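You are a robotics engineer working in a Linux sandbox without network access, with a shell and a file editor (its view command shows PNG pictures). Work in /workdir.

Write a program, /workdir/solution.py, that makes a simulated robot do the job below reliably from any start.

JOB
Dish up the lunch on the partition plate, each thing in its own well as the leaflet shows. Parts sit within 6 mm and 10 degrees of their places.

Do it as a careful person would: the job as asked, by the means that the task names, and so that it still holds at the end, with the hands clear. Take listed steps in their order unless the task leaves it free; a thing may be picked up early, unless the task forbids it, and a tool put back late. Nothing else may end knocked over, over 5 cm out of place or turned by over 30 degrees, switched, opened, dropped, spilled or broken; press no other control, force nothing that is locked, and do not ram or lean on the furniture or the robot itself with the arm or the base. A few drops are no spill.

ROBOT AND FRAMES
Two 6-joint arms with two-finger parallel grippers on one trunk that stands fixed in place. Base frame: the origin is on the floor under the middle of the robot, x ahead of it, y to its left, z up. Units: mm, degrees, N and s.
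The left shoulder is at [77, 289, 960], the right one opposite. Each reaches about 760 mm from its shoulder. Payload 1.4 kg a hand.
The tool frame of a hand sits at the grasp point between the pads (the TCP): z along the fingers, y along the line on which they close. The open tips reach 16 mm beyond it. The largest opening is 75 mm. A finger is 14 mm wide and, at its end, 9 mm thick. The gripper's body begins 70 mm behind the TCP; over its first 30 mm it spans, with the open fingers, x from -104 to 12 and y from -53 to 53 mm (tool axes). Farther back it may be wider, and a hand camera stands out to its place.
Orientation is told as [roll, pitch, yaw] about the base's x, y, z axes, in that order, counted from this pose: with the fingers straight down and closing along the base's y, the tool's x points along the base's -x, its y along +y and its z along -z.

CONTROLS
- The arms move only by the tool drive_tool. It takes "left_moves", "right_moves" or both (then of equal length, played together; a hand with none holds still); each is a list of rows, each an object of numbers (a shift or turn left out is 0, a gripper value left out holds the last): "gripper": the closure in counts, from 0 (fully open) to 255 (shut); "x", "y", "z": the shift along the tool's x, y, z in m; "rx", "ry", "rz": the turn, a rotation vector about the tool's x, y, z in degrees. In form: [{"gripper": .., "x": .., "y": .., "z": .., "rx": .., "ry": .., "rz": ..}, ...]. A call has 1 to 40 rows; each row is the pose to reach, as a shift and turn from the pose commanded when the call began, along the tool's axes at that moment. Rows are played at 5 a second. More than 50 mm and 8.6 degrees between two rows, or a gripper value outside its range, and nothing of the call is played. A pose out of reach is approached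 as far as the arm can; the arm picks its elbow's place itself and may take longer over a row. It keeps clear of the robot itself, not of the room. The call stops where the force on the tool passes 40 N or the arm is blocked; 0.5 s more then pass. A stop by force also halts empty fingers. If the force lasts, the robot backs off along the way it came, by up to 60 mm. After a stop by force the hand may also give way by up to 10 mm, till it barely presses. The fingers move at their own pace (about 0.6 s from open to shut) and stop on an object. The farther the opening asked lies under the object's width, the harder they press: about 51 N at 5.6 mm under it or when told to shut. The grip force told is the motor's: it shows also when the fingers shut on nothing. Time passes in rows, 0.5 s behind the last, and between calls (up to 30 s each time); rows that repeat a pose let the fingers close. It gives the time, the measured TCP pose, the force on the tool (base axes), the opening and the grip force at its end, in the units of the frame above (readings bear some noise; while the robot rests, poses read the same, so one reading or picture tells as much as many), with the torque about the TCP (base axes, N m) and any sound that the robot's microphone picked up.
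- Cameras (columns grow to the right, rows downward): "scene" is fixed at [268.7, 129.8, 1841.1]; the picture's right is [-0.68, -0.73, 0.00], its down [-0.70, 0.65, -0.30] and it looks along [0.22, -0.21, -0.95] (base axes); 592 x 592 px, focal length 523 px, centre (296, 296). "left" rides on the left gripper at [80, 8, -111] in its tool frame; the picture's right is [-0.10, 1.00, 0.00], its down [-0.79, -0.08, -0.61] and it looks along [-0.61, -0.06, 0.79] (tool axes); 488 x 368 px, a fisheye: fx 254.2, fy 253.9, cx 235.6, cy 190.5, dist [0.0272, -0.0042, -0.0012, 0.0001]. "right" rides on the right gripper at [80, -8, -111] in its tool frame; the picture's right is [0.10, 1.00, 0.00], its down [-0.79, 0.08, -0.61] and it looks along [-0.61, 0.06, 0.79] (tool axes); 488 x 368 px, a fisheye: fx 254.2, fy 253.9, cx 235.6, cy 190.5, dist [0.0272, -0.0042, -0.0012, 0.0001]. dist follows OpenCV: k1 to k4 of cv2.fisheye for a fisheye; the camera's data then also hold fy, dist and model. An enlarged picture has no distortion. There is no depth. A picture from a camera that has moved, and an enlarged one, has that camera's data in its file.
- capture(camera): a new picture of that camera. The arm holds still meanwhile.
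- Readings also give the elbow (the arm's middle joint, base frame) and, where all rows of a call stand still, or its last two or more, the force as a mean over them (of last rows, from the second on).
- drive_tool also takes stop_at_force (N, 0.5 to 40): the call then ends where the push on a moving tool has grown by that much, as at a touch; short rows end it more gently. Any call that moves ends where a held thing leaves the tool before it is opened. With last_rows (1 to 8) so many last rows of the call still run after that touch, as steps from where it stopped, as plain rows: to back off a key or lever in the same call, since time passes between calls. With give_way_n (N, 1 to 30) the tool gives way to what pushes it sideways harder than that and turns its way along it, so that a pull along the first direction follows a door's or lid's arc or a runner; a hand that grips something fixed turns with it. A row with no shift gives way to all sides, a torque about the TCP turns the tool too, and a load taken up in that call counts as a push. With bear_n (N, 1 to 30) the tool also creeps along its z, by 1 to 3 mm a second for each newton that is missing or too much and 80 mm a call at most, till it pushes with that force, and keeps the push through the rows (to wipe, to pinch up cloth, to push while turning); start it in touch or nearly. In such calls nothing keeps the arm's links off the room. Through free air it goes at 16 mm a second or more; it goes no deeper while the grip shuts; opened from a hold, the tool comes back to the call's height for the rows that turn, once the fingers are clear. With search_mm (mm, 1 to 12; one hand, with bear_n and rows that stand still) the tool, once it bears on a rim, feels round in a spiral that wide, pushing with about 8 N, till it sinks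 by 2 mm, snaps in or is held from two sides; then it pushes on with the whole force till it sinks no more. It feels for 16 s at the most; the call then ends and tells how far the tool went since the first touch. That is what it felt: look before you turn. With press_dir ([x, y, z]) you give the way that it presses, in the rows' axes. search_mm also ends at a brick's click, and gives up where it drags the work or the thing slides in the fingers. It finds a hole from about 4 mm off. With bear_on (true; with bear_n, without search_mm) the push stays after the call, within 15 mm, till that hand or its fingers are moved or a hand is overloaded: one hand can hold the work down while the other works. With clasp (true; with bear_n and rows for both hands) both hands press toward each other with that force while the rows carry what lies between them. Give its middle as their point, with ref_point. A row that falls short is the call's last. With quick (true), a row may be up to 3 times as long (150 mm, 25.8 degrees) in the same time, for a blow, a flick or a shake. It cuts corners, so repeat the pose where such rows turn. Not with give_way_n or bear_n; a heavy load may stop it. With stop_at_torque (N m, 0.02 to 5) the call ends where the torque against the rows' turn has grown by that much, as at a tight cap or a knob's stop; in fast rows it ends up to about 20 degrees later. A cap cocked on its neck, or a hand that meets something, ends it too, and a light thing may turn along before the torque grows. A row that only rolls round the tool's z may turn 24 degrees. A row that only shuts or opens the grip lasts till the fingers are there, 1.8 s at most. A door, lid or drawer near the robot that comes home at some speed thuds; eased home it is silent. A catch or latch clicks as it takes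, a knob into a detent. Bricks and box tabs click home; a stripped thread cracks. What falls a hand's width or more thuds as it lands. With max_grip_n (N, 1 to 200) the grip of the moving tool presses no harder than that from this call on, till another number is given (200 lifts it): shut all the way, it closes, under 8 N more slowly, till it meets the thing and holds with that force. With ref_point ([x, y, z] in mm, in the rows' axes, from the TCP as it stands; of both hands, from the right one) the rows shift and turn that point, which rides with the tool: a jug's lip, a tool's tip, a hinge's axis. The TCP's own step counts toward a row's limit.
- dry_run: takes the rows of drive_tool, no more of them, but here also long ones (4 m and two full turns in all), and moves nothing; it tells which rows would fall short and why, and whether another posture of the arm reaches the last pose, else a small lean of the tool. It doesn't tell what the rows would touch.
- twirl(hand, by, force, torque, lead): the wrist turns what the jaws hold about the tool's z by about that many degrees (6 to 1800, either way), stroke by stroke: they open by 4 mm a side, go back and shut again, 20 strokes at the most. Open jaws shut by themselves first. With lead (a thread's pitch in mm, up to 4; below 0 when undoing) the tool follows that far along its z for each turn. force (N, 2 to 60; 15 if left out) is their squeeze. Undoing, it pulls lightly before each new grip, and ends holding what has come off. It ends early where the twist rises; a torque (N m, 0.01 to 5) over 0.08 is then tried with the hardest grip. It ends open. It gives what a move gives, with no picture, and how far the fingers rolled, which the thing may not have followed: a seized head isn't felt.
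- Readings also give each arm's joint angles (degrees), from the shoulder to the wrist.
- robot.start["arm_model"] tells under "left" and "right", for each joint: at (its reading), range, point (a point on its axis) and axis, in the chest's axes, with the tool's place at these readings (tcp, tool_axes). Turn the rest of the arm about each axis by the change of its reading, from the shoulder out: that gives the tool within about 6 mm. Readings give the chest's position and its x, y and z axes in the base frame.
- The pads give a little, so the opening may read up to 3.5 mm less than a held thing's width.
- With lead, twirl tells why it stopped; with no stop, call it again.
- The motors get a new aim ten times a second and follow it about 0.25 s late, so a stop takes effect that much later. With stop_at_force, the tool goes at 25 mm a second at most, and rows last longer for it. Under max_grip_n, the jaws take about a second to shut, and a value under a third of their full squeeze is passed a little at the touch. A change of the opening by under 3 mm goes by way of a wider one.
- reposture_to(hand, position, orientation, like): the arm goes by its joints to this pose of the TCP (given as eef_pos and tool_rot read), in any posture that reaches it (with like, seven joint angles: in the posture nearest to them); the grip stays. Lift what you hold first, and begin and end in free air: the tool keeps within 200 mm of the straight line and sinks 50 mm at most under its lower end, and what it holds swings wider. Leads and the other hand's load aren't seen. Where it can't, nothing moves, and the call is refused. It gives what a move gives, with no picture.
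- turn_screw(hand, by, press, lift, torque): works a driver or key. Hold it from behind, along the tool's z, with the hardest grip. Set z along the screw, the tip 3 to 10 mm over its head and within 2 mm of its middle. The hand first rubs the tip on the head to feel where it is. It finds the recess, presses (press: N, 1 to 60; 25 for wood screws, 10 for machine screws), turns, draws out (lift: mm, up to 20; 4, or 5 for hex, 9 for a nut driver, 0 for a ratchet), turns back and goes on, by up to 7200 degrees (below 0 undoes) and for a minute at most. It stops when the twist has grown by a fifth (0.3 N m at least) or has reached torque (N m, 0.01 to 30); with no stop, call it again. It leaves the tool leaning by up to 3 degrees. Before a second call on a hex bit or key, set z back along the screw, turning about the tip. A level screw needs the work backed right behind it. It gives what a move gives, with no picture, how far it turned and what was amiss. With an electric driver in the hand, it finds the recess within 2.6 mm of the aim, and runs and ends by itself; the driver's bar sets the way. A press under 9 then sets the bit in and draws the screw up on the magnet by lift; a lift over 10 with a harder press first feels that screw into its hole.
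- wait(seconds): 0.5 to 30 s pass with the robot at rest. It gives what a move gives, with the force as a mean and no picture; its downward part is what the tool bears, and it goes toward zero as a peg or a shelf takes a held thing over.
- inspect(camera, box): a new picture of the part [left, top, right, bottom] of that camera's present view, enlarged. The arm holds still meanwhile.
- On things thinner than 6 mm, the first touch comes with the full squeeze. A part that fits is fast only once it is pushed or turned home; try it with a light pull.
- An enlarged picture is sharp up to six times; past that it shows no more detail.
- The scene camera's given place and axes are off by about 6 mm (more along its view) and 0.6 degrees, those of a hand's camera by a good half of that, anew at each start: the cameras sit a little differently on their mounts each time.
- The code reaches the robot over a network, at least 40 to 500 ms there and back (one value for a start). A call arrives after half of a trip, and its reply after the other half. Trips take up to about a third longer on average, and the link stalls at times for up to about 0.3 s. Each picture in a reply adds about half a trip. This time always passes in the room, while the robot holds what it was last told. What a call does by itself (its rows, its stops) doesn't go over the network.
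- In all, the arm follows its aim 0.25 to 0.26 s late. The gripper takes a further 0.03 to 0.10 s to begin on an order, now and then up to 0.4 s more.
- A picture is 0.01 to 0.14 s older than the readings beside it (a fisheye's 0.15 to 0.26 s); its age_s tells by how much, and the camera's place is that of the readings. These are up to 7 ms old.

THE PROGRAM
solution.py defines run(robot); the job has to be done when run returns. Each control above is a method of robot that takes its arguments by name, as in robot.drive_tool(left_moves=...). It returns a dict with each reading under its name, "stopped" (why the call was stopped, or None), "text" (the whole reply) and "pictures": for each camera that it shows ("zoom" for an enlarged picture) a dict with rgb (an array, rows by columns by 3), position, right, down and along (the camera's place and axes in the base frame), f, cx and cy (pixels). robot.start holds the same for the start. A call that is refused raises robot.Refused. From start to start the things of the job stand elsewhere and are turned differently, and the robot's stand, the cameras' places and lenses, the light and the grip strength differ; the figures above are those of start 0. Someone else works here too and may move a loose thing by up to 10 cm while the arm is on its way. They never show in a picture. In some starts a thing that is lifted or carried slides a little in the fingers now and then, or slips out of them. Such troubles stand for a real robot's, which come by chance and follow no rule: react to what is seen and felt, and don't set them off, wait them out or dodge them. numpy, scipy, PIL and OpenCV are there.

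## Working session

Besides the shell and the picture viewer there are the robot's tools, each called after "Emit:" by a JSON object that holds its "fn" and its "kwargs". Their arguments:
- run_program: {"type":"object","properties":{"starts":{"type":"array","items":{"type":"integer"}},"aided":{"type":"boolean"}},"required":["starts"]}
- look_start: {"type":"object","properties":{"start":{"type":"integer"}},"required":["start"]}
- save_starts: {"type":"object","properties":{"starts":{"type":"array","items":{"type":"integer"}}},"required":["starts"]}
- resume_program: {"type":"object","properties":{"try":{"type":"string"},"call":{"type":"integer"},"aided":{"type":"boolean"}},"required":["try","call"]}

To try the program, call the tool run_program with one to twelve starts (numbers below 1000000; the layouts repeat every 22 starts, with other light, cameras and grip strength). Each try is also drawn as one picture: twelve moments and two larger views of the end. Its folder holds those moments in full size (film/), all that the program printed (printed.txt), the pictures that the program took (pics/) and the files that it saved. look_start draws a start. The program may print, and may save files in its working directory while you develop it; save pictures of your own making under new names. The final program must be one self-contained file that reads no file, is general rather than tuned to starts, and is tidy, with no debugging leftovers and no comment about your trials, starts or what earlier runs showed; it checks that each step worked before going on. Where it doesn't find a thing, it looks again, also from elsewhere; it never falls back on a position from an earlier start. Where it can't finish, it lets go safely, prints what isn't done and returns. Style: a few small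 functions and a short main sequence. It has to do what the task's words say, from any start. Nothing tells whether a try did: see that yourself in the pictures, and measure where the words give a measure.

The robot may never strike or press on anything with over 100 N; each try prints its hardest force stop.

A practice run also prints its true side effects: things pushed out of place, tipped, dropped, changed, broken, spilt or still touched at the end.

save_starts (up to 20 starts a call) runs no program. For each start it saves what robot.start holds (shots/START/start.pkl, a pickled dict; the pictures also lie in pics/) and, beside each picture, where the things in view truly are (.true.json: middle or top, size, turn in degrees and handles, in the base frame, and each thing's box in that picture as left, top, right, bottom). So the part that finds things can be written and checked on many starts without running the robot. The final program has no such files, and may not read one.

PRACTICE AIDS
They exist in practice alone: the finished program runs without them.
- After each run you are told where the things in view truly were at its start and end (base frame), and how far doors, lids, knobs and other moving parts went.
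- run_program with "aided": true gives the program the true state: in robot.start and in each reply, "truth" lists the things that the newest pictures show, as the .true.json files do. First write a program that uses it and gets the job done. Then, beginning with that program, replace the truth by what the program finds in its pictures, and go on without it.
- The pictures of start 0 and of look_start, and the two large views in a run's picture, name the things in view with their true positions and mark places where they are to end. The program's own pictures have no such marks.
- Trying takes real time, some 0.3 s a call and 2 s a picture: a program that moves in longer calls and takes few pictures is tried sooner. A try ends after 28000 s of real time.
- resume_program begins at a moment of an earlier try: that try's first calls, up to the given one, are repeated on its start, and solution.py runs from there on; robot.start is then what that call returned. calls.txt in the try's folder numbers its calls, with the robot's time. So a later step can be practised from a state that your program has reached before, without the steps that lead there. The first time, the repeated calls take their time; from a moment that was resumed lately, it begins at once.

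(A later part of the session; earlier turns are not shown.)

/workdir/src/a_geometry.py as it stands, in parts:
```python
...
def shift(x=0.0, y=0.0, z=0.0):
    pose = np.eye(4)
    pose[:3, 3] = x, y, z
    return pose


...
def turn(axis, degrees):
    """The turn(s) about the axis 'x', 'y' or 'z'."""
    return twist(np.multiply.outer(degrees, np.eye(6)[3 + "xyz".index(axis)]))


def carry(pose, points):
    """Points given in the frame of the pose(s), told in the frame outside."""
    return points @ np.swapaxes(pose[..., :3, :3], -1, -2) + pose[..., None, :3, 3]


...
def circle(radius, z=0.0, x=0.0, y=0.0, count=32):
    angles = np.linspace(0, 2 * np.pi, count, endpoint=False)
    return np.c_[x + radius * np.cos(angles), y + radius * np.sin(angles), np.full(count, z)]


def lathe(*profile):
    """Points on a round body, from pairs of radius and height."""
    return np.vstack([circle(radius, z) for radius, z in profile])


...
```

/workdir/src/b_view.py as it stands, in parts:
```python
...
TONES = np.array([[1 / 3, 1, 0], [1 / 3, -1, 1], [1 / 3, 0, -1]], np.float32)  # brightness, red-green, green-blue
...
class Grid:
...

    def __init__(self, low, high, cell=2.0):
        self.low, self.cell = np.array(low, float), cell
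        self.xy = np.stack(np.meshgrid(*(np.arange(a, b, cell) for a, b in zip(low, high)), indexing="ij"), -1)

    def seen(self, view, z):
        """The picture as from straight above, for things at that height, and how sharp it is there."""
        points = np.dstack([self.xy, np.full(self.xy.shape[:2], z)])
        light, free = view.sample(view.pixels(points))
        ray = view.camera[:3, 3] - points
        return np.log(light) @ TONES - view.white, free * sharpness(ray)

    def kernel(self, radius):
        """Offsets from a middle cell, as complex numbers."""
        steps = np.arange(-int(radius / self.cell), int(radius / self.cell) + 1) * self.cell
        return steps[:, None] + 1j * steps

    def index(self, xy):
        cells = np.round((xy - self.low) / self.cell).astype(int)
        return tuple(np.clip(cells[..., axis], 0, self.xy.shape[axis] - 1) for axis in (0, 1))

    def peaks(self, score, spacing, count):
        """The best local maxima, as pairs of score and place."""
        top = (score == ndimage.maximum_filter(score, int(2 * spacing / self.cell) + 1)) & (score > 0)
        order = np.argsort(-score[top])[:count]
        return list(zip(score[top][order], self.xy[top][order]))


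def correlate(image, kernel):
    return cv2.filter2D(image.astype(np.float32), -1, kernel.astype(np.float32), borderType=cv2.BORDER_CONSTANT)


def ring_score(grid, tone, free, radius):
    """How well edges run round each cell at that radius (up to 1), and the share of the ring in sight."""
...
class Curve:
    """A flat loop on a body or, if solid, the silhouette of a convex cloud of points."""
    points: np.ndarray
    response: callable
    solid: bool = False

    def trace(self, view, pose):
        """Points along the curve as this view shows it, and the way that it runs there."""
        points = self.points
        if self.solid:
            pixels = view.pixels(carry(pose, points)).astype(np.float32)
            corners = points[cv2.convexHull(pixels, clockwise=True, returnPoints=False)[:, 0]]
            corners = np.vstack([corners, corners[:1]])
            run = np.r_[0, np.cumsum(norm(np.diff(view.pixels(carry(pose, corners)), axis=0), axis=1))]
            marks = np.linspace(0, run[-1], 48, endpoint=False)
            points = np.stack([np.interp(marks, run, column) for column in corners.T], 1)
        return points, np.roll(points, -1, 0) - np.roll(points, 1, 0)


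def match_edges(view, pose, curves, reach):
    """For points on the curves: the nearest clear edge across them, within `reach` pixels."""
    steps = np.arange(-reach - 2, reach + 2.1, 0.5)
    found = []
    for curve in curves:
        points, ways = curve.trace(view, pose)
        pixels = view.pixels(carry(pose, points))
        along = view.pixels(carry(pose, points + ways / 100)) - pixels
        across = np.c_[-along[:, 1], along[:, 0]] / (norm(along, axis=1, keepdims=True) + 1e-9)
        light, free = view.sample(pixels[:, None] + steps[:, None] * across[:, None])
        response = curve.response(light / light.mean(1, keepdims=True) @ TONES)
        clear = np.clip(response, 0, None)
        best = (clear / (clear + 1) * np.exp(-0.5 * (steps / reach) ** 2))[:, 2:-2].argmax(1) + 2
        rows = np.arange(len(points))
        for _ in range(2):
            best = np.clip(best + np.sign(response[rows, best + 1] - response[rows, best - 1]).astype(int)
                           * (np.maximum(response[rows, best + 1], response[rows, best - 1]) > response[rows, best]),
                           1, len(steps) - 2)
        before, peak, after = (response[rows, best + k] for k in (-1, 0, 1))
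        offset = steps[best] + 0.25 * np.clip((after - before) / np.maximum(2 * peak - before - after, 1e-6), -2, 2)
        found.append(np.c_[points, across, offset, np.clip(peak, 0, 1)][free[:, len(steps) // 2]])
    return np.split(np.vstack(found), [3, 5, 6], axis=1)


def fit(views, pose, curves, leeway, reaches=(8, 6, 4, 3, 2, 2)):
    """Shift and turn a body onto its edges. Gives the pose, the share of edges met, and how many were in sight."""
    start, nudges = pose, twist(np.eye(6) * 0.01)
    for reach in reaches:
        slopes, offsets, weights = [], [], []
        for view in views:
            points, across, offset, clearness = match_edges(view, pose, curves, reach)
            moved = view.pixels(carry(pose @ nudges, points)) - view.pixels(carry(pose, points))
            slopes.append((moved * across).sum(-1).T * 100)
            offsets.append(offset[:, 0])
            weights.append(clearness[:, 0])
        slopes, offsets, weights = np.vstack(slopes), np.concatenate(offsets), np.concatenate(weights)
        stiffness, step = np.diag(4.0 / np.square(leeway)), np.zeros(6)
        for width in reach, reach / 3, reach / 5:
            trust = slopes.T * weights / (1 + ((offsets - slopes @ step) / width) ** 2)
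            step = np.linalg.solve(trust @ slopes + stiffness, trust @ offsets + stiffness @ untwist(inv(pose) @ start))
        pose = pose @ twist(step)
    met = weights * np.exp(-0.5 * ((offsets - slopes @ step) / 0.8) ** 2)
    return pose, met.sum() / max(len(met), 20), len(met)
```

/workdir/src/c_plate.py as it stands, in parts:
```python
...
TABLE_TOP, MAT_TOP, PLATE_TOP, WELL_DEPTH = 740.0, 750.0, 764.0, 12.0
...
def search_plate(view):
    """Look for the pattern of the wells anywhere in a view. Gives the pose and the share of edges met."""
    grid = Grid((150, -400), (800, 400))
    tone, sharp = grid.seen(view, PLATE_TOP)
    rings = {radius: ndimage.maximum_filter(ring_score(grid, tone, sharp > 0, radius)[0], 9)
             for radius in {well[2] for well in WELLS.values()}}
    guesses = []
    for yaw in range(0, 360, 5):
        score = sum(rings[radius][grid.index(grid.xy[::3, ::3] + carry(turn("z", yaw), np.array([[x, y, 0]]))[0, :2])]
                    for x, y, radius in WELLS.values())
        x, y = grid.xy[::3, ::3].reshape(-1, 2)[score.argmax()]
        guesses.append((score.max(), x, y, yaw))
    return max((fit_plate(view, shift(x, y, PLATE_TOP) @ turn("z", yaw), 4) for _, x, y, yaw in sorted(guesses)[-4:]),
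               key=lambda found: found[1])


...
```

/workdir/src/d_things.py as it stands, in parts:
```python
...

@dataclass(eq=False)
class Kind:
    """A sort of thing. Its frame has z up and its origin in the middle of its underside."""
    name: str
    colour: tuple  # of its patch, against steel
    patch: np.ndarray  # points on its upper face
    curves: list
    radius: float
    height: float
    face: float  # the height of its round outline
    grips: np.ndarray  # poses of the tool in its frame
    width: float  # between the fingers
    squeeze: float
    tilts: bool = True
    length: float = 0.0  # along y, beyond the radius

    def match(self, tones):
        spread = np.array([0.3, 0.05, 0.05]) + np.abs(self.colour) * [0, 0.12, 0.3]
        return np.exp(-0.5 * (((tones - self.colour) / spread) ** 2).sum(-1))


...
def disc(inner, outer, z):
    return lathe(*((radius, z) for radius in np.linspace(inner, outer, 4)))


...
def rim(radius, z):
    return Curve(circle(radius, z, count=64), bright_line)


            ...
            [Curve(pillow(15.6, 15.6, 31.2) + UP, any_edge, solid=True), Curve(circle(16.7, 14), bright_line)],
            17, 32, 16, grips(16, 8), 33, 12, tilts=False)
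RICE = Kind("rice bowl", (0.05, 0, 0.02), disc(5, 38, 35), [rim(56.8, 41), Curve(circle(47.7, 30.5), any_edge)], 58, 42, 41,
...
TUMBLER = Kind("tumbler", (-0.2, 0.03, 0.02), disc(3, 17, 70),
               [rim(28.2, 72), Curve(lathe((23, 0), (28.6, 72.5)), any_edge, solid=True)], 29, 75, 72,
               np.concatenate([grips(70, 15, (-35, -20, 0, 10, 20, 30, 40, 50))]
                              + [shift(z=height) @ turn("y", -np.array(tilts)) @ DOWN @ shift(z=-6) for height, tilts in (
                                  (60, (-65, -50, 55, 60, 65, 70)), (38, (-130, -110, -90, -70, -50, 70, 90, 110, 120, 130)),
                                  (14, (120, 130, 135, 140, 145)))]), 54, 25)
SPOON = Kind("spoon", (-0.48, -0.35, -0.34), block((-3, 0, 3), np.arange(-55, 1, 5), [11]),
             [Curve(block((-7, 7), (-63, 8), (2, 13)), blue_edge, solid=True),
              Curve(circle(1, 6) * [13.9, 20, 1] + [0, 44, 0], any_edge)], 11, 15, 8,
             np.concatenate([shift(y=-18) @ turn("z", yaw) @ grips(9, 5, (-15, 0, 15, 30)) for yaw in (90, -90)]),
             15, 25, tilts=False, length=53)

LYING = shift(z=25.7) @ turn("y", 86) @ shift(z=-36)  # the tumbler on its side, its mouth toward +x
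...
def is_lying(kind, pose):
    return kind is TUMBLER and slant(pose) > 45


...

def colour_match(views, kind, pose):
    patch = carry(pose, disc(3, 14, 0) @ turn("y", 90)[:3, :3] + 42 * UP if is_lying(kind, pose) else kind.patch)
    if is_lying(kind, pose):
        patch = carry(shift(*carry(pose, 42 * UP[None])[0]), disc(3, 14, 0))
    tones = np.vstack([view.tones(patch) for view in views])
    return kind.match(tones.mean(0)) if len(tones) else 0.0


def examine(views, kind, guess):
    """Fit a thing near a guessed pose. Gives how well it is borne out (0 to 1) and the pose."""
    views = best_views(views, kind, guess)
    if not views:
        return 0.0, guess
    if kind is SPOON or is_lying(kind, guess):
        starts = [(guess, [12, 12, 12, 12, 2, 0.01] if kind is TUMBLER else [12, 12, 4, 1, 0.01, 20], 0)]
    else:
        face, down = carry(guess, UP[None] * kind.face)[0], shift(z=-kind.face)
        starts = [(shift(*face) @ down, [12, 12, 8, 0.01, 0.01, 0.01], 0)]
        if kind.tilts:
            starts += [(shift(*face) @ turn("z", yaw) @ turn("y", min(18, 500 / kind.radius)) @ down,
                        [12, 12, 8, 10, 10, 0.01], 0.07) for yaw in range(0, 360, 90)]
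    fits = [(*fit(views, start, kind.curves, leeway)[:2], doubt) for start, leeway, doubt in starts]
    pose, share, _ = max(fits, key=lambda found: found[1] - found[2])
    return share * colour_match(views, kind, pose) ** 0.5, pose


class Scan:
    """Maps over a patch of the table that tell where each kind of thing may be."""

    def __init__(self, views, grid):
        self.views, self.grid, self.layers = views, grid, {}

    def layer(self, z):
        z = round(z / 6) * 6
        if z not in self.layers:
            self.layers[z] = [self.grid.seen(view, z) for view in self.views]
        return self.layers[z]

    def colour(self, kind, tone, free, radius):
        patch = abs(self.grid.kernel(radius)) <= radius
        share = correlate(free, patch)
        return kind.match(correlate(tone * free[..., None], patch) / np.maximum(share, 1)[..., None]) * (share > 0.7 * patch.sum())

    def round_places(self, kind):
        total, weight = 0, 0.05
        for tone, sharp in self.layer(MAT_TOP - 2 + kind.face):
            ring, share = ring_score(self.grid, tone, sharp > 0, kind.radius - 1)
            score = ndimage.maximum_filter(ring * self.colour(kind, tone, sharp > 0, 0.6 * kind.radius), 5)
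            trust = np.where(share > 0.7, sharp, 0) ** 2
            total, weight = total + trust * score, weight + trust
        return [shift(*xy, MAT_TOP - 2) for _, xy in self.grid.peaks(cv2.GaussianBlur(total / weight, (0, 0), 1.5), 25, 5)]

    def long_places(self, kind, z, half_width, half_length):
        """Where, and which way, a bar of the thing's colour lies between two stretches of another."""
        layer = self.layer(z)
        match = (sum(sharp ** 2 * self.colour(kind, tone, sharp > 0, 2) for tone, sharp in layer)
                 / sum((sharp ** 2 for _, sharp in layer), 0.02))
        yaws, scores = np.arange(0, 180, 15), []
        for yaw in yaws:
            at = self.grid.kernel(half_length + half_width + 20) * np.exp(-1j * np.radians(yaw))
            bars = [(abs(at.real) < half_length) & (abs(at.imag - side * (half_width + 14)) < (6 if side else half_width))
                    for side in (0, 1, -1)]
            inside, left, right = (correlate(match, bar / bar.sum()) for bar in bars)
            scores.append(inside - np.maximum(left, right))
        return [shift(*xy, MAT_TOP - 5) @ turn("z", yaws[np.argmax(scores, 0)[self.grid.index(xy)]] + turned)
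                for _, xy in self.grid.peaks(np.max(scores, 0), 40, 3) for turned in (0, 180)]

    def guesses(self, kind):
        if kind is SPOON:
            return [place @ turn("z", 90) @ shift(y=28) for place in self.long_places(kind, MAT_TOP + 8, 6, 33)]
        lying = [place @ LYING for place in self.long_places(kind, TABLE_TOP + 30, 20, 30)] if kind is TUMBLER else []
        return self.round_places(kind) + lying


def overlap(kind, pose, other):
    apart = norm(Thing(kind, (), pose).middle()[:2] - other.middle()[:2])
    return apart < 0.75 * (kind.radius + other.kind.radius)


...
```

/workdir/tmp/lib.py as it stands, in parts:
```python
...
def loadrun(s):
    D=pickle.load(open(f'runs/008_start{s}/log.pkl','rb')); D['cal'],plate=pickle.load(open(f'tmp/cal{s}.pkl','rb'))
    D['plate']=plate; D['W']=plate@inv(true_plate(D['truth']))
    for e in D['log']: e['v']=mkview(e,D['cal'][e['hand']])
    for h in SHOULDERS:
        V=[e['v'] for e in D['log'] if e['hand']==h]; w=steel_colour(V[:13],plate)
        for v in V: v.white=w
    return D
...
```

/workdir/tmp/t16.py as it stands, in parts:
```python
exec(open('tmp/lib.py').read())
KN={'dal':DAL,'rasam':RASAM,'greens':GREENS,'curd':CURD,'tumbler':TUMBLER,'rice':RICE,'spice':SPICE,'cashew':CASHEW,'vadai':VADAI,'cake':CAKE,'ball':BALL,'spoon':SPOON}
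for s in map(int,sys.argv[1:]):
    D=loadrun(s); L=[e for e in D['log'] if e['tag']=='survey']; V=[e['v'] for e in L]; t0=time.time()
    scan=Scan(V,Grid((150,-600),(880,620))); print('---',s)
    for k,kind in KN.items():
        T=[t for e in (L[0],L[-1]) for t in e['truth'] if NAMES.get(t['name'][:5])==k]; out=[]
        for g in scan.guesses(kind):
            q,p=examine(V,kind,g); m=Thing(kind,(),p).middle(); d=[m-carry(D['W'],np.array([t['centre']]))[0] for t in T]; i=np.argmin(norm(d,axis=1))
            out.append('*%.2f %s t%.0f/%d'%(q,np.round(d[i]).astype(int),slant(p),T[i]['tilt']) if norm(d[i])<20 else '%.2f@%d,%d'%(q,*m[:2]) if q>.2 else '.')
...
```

```bash
cd /workdir
python3 - <<'E'
s=open('src/b_view.py').read()
s=s.replace('''    solid: bool = False
''','''    solid: bool = False
    facing: int = 0  # seen only from above (1) or below (-1) in the body's frame
''')
s=s.replace('''    for curve in curves:
        points, ways = curve.trace(view, pose)
''','''    for curve in curves:
        if curve.facing * ((inv(pose) @ view.camera)[2, 3] - curve.points[0, 2]) < 0:
            continue
        points, ways = curve.trace(view, pose)
''')
s=s.replace("    found = []\n","    found = [np.zeros((0, 7))]\n")
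s=s.replace("return pose, met.sum() / max(len(met), 20), len(met)","return pose, met.sum() / max(len(met), 24), len(met)")
open('src/b_view.py','w').write(s)
s=open('src/d_things.py').read()
s=s.replace("return Curve(circle(radius, z, count=64), bright_line)","return Curve(circle(radius, z, count=64), bright_line, facing=1)")
s=s.replace("[rim(28.2, 72), Curve(lathe((23, 0), (28.6, 72.5)), any_edge, solid=True)], 29, 75, 72,","[rim(28.2, 72), Curve(lathe((23, 0), (28.6, 72.5)), any_edge, solid=True),\n                Curve(circle(23), any_edge, facing=-1)], 29, 75, 72,")
a=s.index('def colour_match'); b=s.index('def examine')
s=s[:a]+'''def colour_match(views, kind, pose):
    patch = carry(pose, 42 * UP[None]) + disc(3, 14, 12) if is_lying(kind, pose) else carry(pose, kind.patch)
    tones = np.vstack([view.tones(patch) for view in views])
    return kind.match(tones.mean(0)) if len(tones) else 0.0


'''+s[b:]
s=s.replace('''    return share * colour_match(views, kind, pose) ** 0.5, pose
''','''    sunk = max(TABLE_TOP - 4 - carry(pose, kind.body())[:, 2].min(), 0)
    return share / kind.clarity * colour_match(views, kind, pose) ** 0.5 * np.exp(-(sunk / 10) ** 2), pose
''')
s=s.replace('''    tilts: bool = True
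''','''    clarity: float  # the share of its edges that a good picture shows
    tilts: bool = True
''')
s=s.replace('''    def match(self''','''    def body(self):
        ring = lathe((0.8 * self.radius, 0), (self.radius, self.face))[::2]
        return np.vstack([ring + [0, y, 0] for y in {-self.length, 0, self.length}])

    def match(self''')
s=s.replace("57, 25)","57, 25, 0.9)").replace("53, 14)","53, 14, 0.8)").replace("33, 12, tilts","33, 12, 0.65, tilts").replace("4, 200)","4, 200, 0.65)").replace("54, 25)","54, 25, 0.55)").replace("15, 25, tilts","15, 25, 0.7, tilts")
a=s.index('class Scan'); b=s.index('def overlap')
s=s[:a]+'''class Scan:
    """Maps over a patch of the table that tell where each kind of thing may be."""

    def __init__(self, views, grid):
        self.views, self.grid, self.layers = views, grid, {}

    def layer(self, z):
        """For each view: the cells that it shows well, their colours at that height, and how sharp they are."""
        if z not in self.layers:
            windows = [self.grid.window(view.camera[:2, 3], 330) for view in self.views]
            self.layers[z] = [(cells, *self.grid.seen(view, z, cells)) for view, cells in zip(self.views, windows)
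                              if self.grid.xy[cells].size > 400]
        return self.layers[z]

    def blend(self, z, rate):
        """The mean over the views, the sharpest counting most, of what `rate` makes of each."""
        total, weight = np.zeros((2, *self.grid.xy.shape[:2]))
        for cells, tone, sharp in self.layer(z):
            score, sure = rate(tone, sharp > 0)
            total[cells] += score * (sure * sharp) ** 2
            weight[cells] += (sure * sharp) ** 2
        return total / (weight + 0.005)

    def colour(self, kind, tone, free, radius):
        patch = abs(self.grid.kernel(radius)) <= radius
        share = correlate(free, patch)
        return kind.match(correlate(tone * free[..., None], patch) / np.maximum(share, 1)[..., None])

    def round_places(self, kind, floor):
        def rate(tone, free):
            ring, share = ring_score(self.grid, tone, free, kind.radius - 1)
            return cv2.dilate(ring * self.colour(kind, tone, free, 0.6 * kind.radius), np.ones((3, 3))), share > 0.7

        score = cv2.GaussianBlur(self.blend(round((floor + kind.face) / 4) * 4, rate), (0, 0), 1)
        return [shift(*xy, floor) for _, xy in self.grid.peaks(score - 0.03, 25, 4)]

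    def long_places(self, kind, z, half_width, half_length):
        """Where, and which way, a bar of the thing's colour lies between two stretches of another."""
        match = self.blend(z, lambda tone, free: (kind.match(tone), free))
        yaws, scores = np.arange(0, 180, 15), []
        for yaw in yaws:
            at = self.grid.kernel(half_length + half_width + 20) * np.exp(-1j * np.radians(yaw))
            bars = [(abs(at.real) < half_length) & (abs(at.imag - side * (half_width + 14)) < (6 if side else half_width))
                    for side in (0, 1, -1)]
            inside, left, right = (correlate(match, bar / bar.sum()) for bar in bars)
            scores.append(inside - np.maximum(left, right))
        return [shift(*xy, MAT_TOP - 5) @ turn("z", yaws[np.argmax(scores, 0)[self.grid.index(xy)]] + turned)
                for _, xy in self.grid.peaks(np.max(scores, 0) - 0.1, 40, 4) for turned in (0, 180)]

    def guesses(self, kind):
        if kind is SPOON:
            return [place @ shift(z=5) @ turn("z", 90) @ shift(y=28) for place in self.long_places(kind, MAT_TOP + 8, 6, 33)]
        if kind is TUMBLER:
            return (self.round_places(kind, TABLE_TOP) + self.round_places(kind, MAT_TOP)
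                    + [place @ LYING for place in self.long_places(kind, TABLE_TOP + 36, 20, 30)])
        return self.round_places(kind, MAT_TOP - 2)


'''+s[b:]
open('src/d_things.py','w').write(s)
s=open('src/b_view.py').read()
s=s.replace("cell=2.0","cell=3.0").replace('''    def seen(self, view, z):''','''    def window(self, middle, reach):
        return tuple(slice(a, b + 1) for a, b in zip(self.index(middle - reach), self.index(middle + reach)))

    def seen(self, view, z, cells=...):''').replace("points = np.dstack([self.xy, np.full(self.xy.shape[:2], z)])","points = np.insert(self.xy[cells], 2, z, axis=-1)")
s=s.replace("return np.log(light) @ TONES - view.white,","return cv2.transform(np.log(light), TONES.T) - view.white,")
open('src/b_view.py','w').write(s)
s=open('src/c_plate.py').read()
s=s.replace("radius)[0], 9)","radius)[0], 7)").replace("::3, ::3","::2, ::2")
open('src/c_plate.py','w').write(s)
s=open('src/d_things.py').read()
s=s.replace('''        spread = np.array([0.3, 0.05, 0.05]) + np.abs(self.colour) * [0, 0.12, 0.3]
        return np.exp(-0.5 * (((tones - self.colour) / spread) ** 2).sum(-1))
''','''        return likeness(tones, self.colour)
''').replace('''@dataclass(eq=False)
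class Kind''','''def likeness(tones, colour):
    spread = np.array([0.3, 0.05, 0.05]) + np.abs(colour) * [0, 0.12, 0.3]
    return np.exp((tones - np.float32(colour)) ** 2 @ np.float32(-0.5 / spread ** 2))


@dataclass(eq=False)
class Kind''')
open('src/d_things.py','w').write(s)
E
export OMP_NUM_THREADS=1; python3 tmp/t16.py 2 7 9 > tmp/o1.txt 2>&1 & python3 tmp/t16.py 6 11 > tmp/o2.txt 2>&1; wait; cat tmp/o1.txt tmp/o2.txt | grep -v -E '^(dal|rasam|greens|spice|cashew|vadai|cake) +\*' | sed 's/ | \.//g'
```

```text
--- 2
curd     *0.81 [0 1 1] t4/0
tumbler  0.24@520,-134 | 0.30@369,-125 | 0.24@512,-131 | 0.24@377,167 | 0.20@384,-118 | 0.67@204,517 | 0.37@204,513 | 0.45@703,192 | 0.24@207,362 | 0.43@206,357 | 0.25@229,-395
rice     *0.70 [-2 -1  1] t10/9
ball     *0.87 [ 0 -2 -2] t0/0 | *0.72 [-1 -2 -3] t0/0 | 0.35@724,-262
spoon    0.45@610,-332 | *0.74 [-2 -1  1] t0/0 | 0.43@280,560 | 0.45@278,625 | 0.51@391,490
14s
--- 7
curd     . | *0.64 [0 2 1] t0/0
tumbler  . | *0.77 [-1  1  1] t0/0 | *0.77 [-1  1  1] t0/0 | 0.30@385,458 | 0.23@390,447 | 0.21@184,204 | 0.45@194,-208
rice     *0.77 [ 0  2 -2] t0/0
ball     *0.79 [ 0 -2 -3] t0/0 | *1.00 [-2 -8  5] t0/0 | 0.29@677,-250
spoon    0.56@561,-290 | *0.73 [-2 -3  0] t0/0 | 0.23@510,537 | 0.22@573,538 | 0.29@337,536 | 0.31@397,536 | 0.24@268,618
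14s
--- 9
curd     0.22@529,-133 | *0.80 [-2  2  0] t0/0 | 0.23@532,-69
tumbler  *0.53 [ 1  2 -1] t0/0 | 0.21@254,-57 | *0.52 [ 0  2 -1] t0/0 | 0.21@519,-205 | 0.26@525,-87 | 0.26@547,340 | 0.23@554,340 | 0.23@762,-275 | 0.31@759,-278
rice     *0.57 [-2  2  0] t0/0
ball     *0.86 [ 2 -3 -5] t0/0 | *1.03 [ 0 -2 -2] t0/0 | 0.20@548,12 | 0.38@708,-335
spoon    0.47@557,-402 | *0.88 [-1  0  2] t1/0 | 0.36@284,433 | 0.39@351,433 | 0.38@358,433 | 0.29@412,430 | 0.21@290,463
13s
--- 6
curd     *1.01 [0 3 0] t0/0 | 0.20@332,164 | 0.26@479,-53
tumbler  0.30@459,166 | 0.31@461,-70 | 0.31@459,166 | 0.37@670,78 | 0.25@182,185 | 0.42@170,180 | 0.39@169,-23 | 0.62@170,-20 | 0.24@199,-432
rice     *0.77 [-2  1  0] t8/7 | 0.34@647,-350 | 0.26@647,-154
ball     *0.93 [ 1 -1 -1] t0/0 | *1.02 [ 1 -1 -1] t0/0 | 0.36@681,-331
spoon    *0.66 [0 0 1] t0/0 | 0.55@555,-329 | 0.22@268,522 | 0.31@264,586 | 0.25@588,484
14s
--- 11
curd     *0.96 [0 2 0] t0/0
tumbler  . | 0.23@459,201 | 0.23@459,201 | 0.52@171,17 | 0.47@169,190
rice     *0.87 [ 0  0 -1] t0/0
ball     *0.96 [ 1 -1 -1] t0/0 | *0.72 [ 1 -1 -6] t0/0 | 0.24@274,207 | 0.50@732,-211
spoon    0.47@545,-309 | *0.82 [-1 -2  0] t0/0 | 0.21@582,532
15s
```

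```bash
cd /workdir; ls -la . src tmp exp | head -120
```

```text
.:
total 44
drwxr-xr-x  9 agent agent 4096 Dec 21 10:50 .
drwxr-xr-x 22 root  root  4096 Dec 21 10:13 ..
drwxr-xr-x  2 agent agent 4096 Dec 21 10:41 exp
drwxr-xr-x  2 agent agent 4096 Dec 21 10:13 pics
drwxr-xr-x 18 agent agent 4096 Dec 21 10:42 runs
drwxr-xr-x 22 agent agent 4096 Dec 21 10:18 shots
-rw-r--r--  1 agent agent 3183 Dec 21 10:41 solution.py
drwxr-xr-x  2 agent agent 4096 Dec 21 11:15 src
drwxr-xr-x  3 agent agent 4096 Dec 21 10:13 start0
drwxr-xr-x  2 agent agent 4096 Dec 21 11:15 tmp

exp:
total 32
drwxr-xr-x 2 agent agent 4096 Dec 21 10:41 .
drwxr-xr-x 9 agent agent 4096 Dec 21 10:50 ..
-rw-r--r-- 1 agent agent 1853 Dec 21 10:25 core0.py
-rw-r--r-- 1 agent agent 1320 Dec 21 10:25 e1.py
-rw-r--r-- 1 agent agent 1885 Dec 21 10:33 e2.py
-rw-r--r-- 1 agent agent 2345 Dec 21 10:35 e3.py
-rw-r--r-- 1 agent agent  823 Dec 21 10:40 e4.py
-rw-r--r-- 1 agent agent 1330 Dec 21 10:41 e5.py

src:
total 48
drwxr-xr-x 2 agent agent  4096 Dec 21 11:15 .
drwxr-xr-x 9 agent agent  4096 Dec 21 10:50 ..
-rw-r--r-- 1 agent agent  5885 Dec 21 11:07 a_geometry.py
-rw-r--r-- 1 agent agent  9453 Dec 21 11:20 b_view.py
-rw-r--r-- 1 agent agent  5973 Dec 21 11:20 c_plate.py
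-rw-r--r-- 1 agent agent 11602 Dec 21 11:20 d_things.py

tmp:
total 1179328
drwxr-xr-x 2 agent agent      4096 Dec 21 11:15 .
drwxr-xr-x 9 agent agent      4096 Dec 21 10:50 ..
-rw-r--r-- 1 agent agent   2054212 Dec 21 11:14 a.png
-rw-r--r-- 1 agent agent   2218388 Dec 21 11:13 b.png
-rw-r--r-- 1 agent agent      2257 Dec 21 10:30 cal.py
-rw-r--r-- 1 agent agent      1439 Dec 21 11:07 cal0.pkl
-rw-r--r-- 1 agent agent      1439 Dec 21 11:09 cal11.pkl
-rw-r--r-- 1 agent agent      1439 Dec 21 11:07 cal2.pkl
-rw-r--r-- 1 agent agent      1439 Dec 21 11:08 cal6.pkl
-rw-r--r-- 1 agent agent      1439 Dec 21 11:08 cal7.pkl
-rw-r--r-- 1 agent agent      1439 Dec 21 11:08 cal9.pkl
-rw-r--r-- 1 agent agent      1261 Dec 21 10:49 cr.py
-rw-r--r-- 1 agent agent      1110 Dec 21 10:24 dev.py
-rw-r--r-- 1 agent agent  29143521 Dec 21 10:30 fit_006_start16.pkl
-rw-r--r-- 1 agent agent  29144282 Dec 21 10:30 fit_006_start8.pkl
-rw-r--r-- 1 agent agent      4177 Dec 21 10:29 fitp.py
-rw-r--r-- 1 agent agent       779 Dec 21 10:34 g.py
-rw-r--r-- 1 agent agent       547 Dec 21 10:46 hv.py
-rw-r--r-- 1 agent agent   3359194 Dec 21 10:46 hv0.png
-rw-r--r-- 1 agent agent   3700402 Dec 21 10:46 hv11.png
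-rw-r--r-- 1 agent agent   3627532 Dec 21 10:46 hv2.png
-rw-r--r-- 1 agent agent   3733062 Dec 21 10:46 hv6.png
-rw-r--r-- 1 agent agent   3723887 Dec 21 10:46 hv7.png
-rw-r--r-- 1 agent agent   3704810 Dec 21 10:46 hv9.png
-rw-r--r-- 1 agent agent 482951811 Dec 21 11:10 inst.pkl
-rw-r--r-- 1 agent agent    260060 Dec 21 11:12 k_ball.png
-rw-r--r-- 1 agent agent    277992 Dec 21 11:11 k_cake.png
-rw-r--r-- 1 agent agent    303754 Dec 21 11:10 k_cup.png
-rw-r--r-- 1 agent agent    309643 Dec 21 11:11 k_dish.png
-rw-r--r-- 1 agent agent    429407 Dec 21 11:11 k_rice.png
-rw-r--r-- 1 agent agent    351497 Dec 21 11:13 k_spoon.png
-rw-r--r-- 1 agent agent    300611 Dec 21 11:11 k_tumbler.png
-rw-r--r-- 1 agent agent    294930 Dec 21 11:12 k_vadai.png
-rw-r--r-- 1 agent agent      2539 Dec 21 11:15 lib.py
-rw-r--r-- 1 agent agent   2902170 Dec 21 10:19 m0.png
-rw-r--r-- 1 agent agent   2980035 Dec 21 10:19 m12.png
-rw-r--r-- 1 agent agent    975048 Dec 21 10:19 m18.png
-rw-r--r-- 1 agent agent   2914688 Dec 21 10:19 m6.png
-rw-r--r-- 1 agent agent       864 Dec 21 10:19 mont.py
-rw-r--r-- 1 agent agent       615 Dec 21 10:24 mz.py
-rw-r--r-- 1 agent agent       804 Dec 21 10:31 o.py
-rw-r--r-- 1 agent agent      9994 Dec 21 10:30 o.txt
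-rw-r--r-- 1 agent agent      2610 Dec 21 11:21 o1.txt
-rw-r--r-- 1 agent agent      1649 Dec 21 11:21 o2.txt
-rw-r--r-- 1 agent agent      2148 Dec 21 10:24 pl.py
-rw-r--r-- 1 agent agent 612289665 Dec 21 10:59 sets.pkl
-rw-r--r-- 1 agent agent       438 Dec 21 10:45 sv.py
-rw-r--r-- 1 agent agent   2393706 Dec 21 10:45 sv0.png
-rw-r--r-- 1 agent agent   2558107 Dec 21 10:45 sv11.png
-rw-r--r-- 1 agent agent   2583514 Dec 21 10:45 sv2.png
-rw-r--r-- 1 agent agent   2696359 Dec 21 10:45 sv6.png
-rw-r--r-- 1 agent agent   2625359 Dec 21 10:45 sv7.png
-rw-r--r-- 1 agent agent   2571036 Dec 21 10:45 sv9.png
-rw-r--r-- 1 agent agent       413 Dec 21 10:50 t1.py
-rw-r--r-- 1 agent agent       914 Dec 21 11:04 t10.py
-rw-r--r-- 1 agent agent       308 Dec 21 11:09 t11.py
-rw-r--r-- 1 agent agent      1275 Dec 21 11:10 t12.py
-rw-r--r-- 1 agent agent      2053 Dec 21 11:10 t13.py
-rw-r--r-- 1 agent agent      1961 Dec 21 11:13 t14.py
-rw-r--r-- 1 agent agent       428 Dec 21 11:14 t15.py
-rw-r--r-- 1 agent agent       947 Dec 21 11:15 t16.py
-rw-r--r-- 1 agent agent       515 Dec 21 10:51 t2.py
-rw-r--r-- 1 agent agent       479 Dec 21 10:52 t3.py
-rw-r--r-- 1 agent agent      1353 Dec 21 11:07 t4.py
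-rw-r--r-- 1 agent agent      1876 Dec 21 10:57 t5.py
-rw-r--r-- 1 agent agent       764 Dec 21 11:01 t6.py
-rw-r--r-- 1 agent agent       613 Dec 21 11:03 t7.py
-rw-r--r-- 1 agent agent      1560 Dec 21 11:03 t8.py
-rw-r--r-- 1 agent agent       393 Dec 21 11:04 t9.py
-rw-r--r-- 1 agent agent       757 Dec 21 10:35 tri.py
-rw-r--r-- 1 agent agent       474 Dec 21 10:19 truth.py
```

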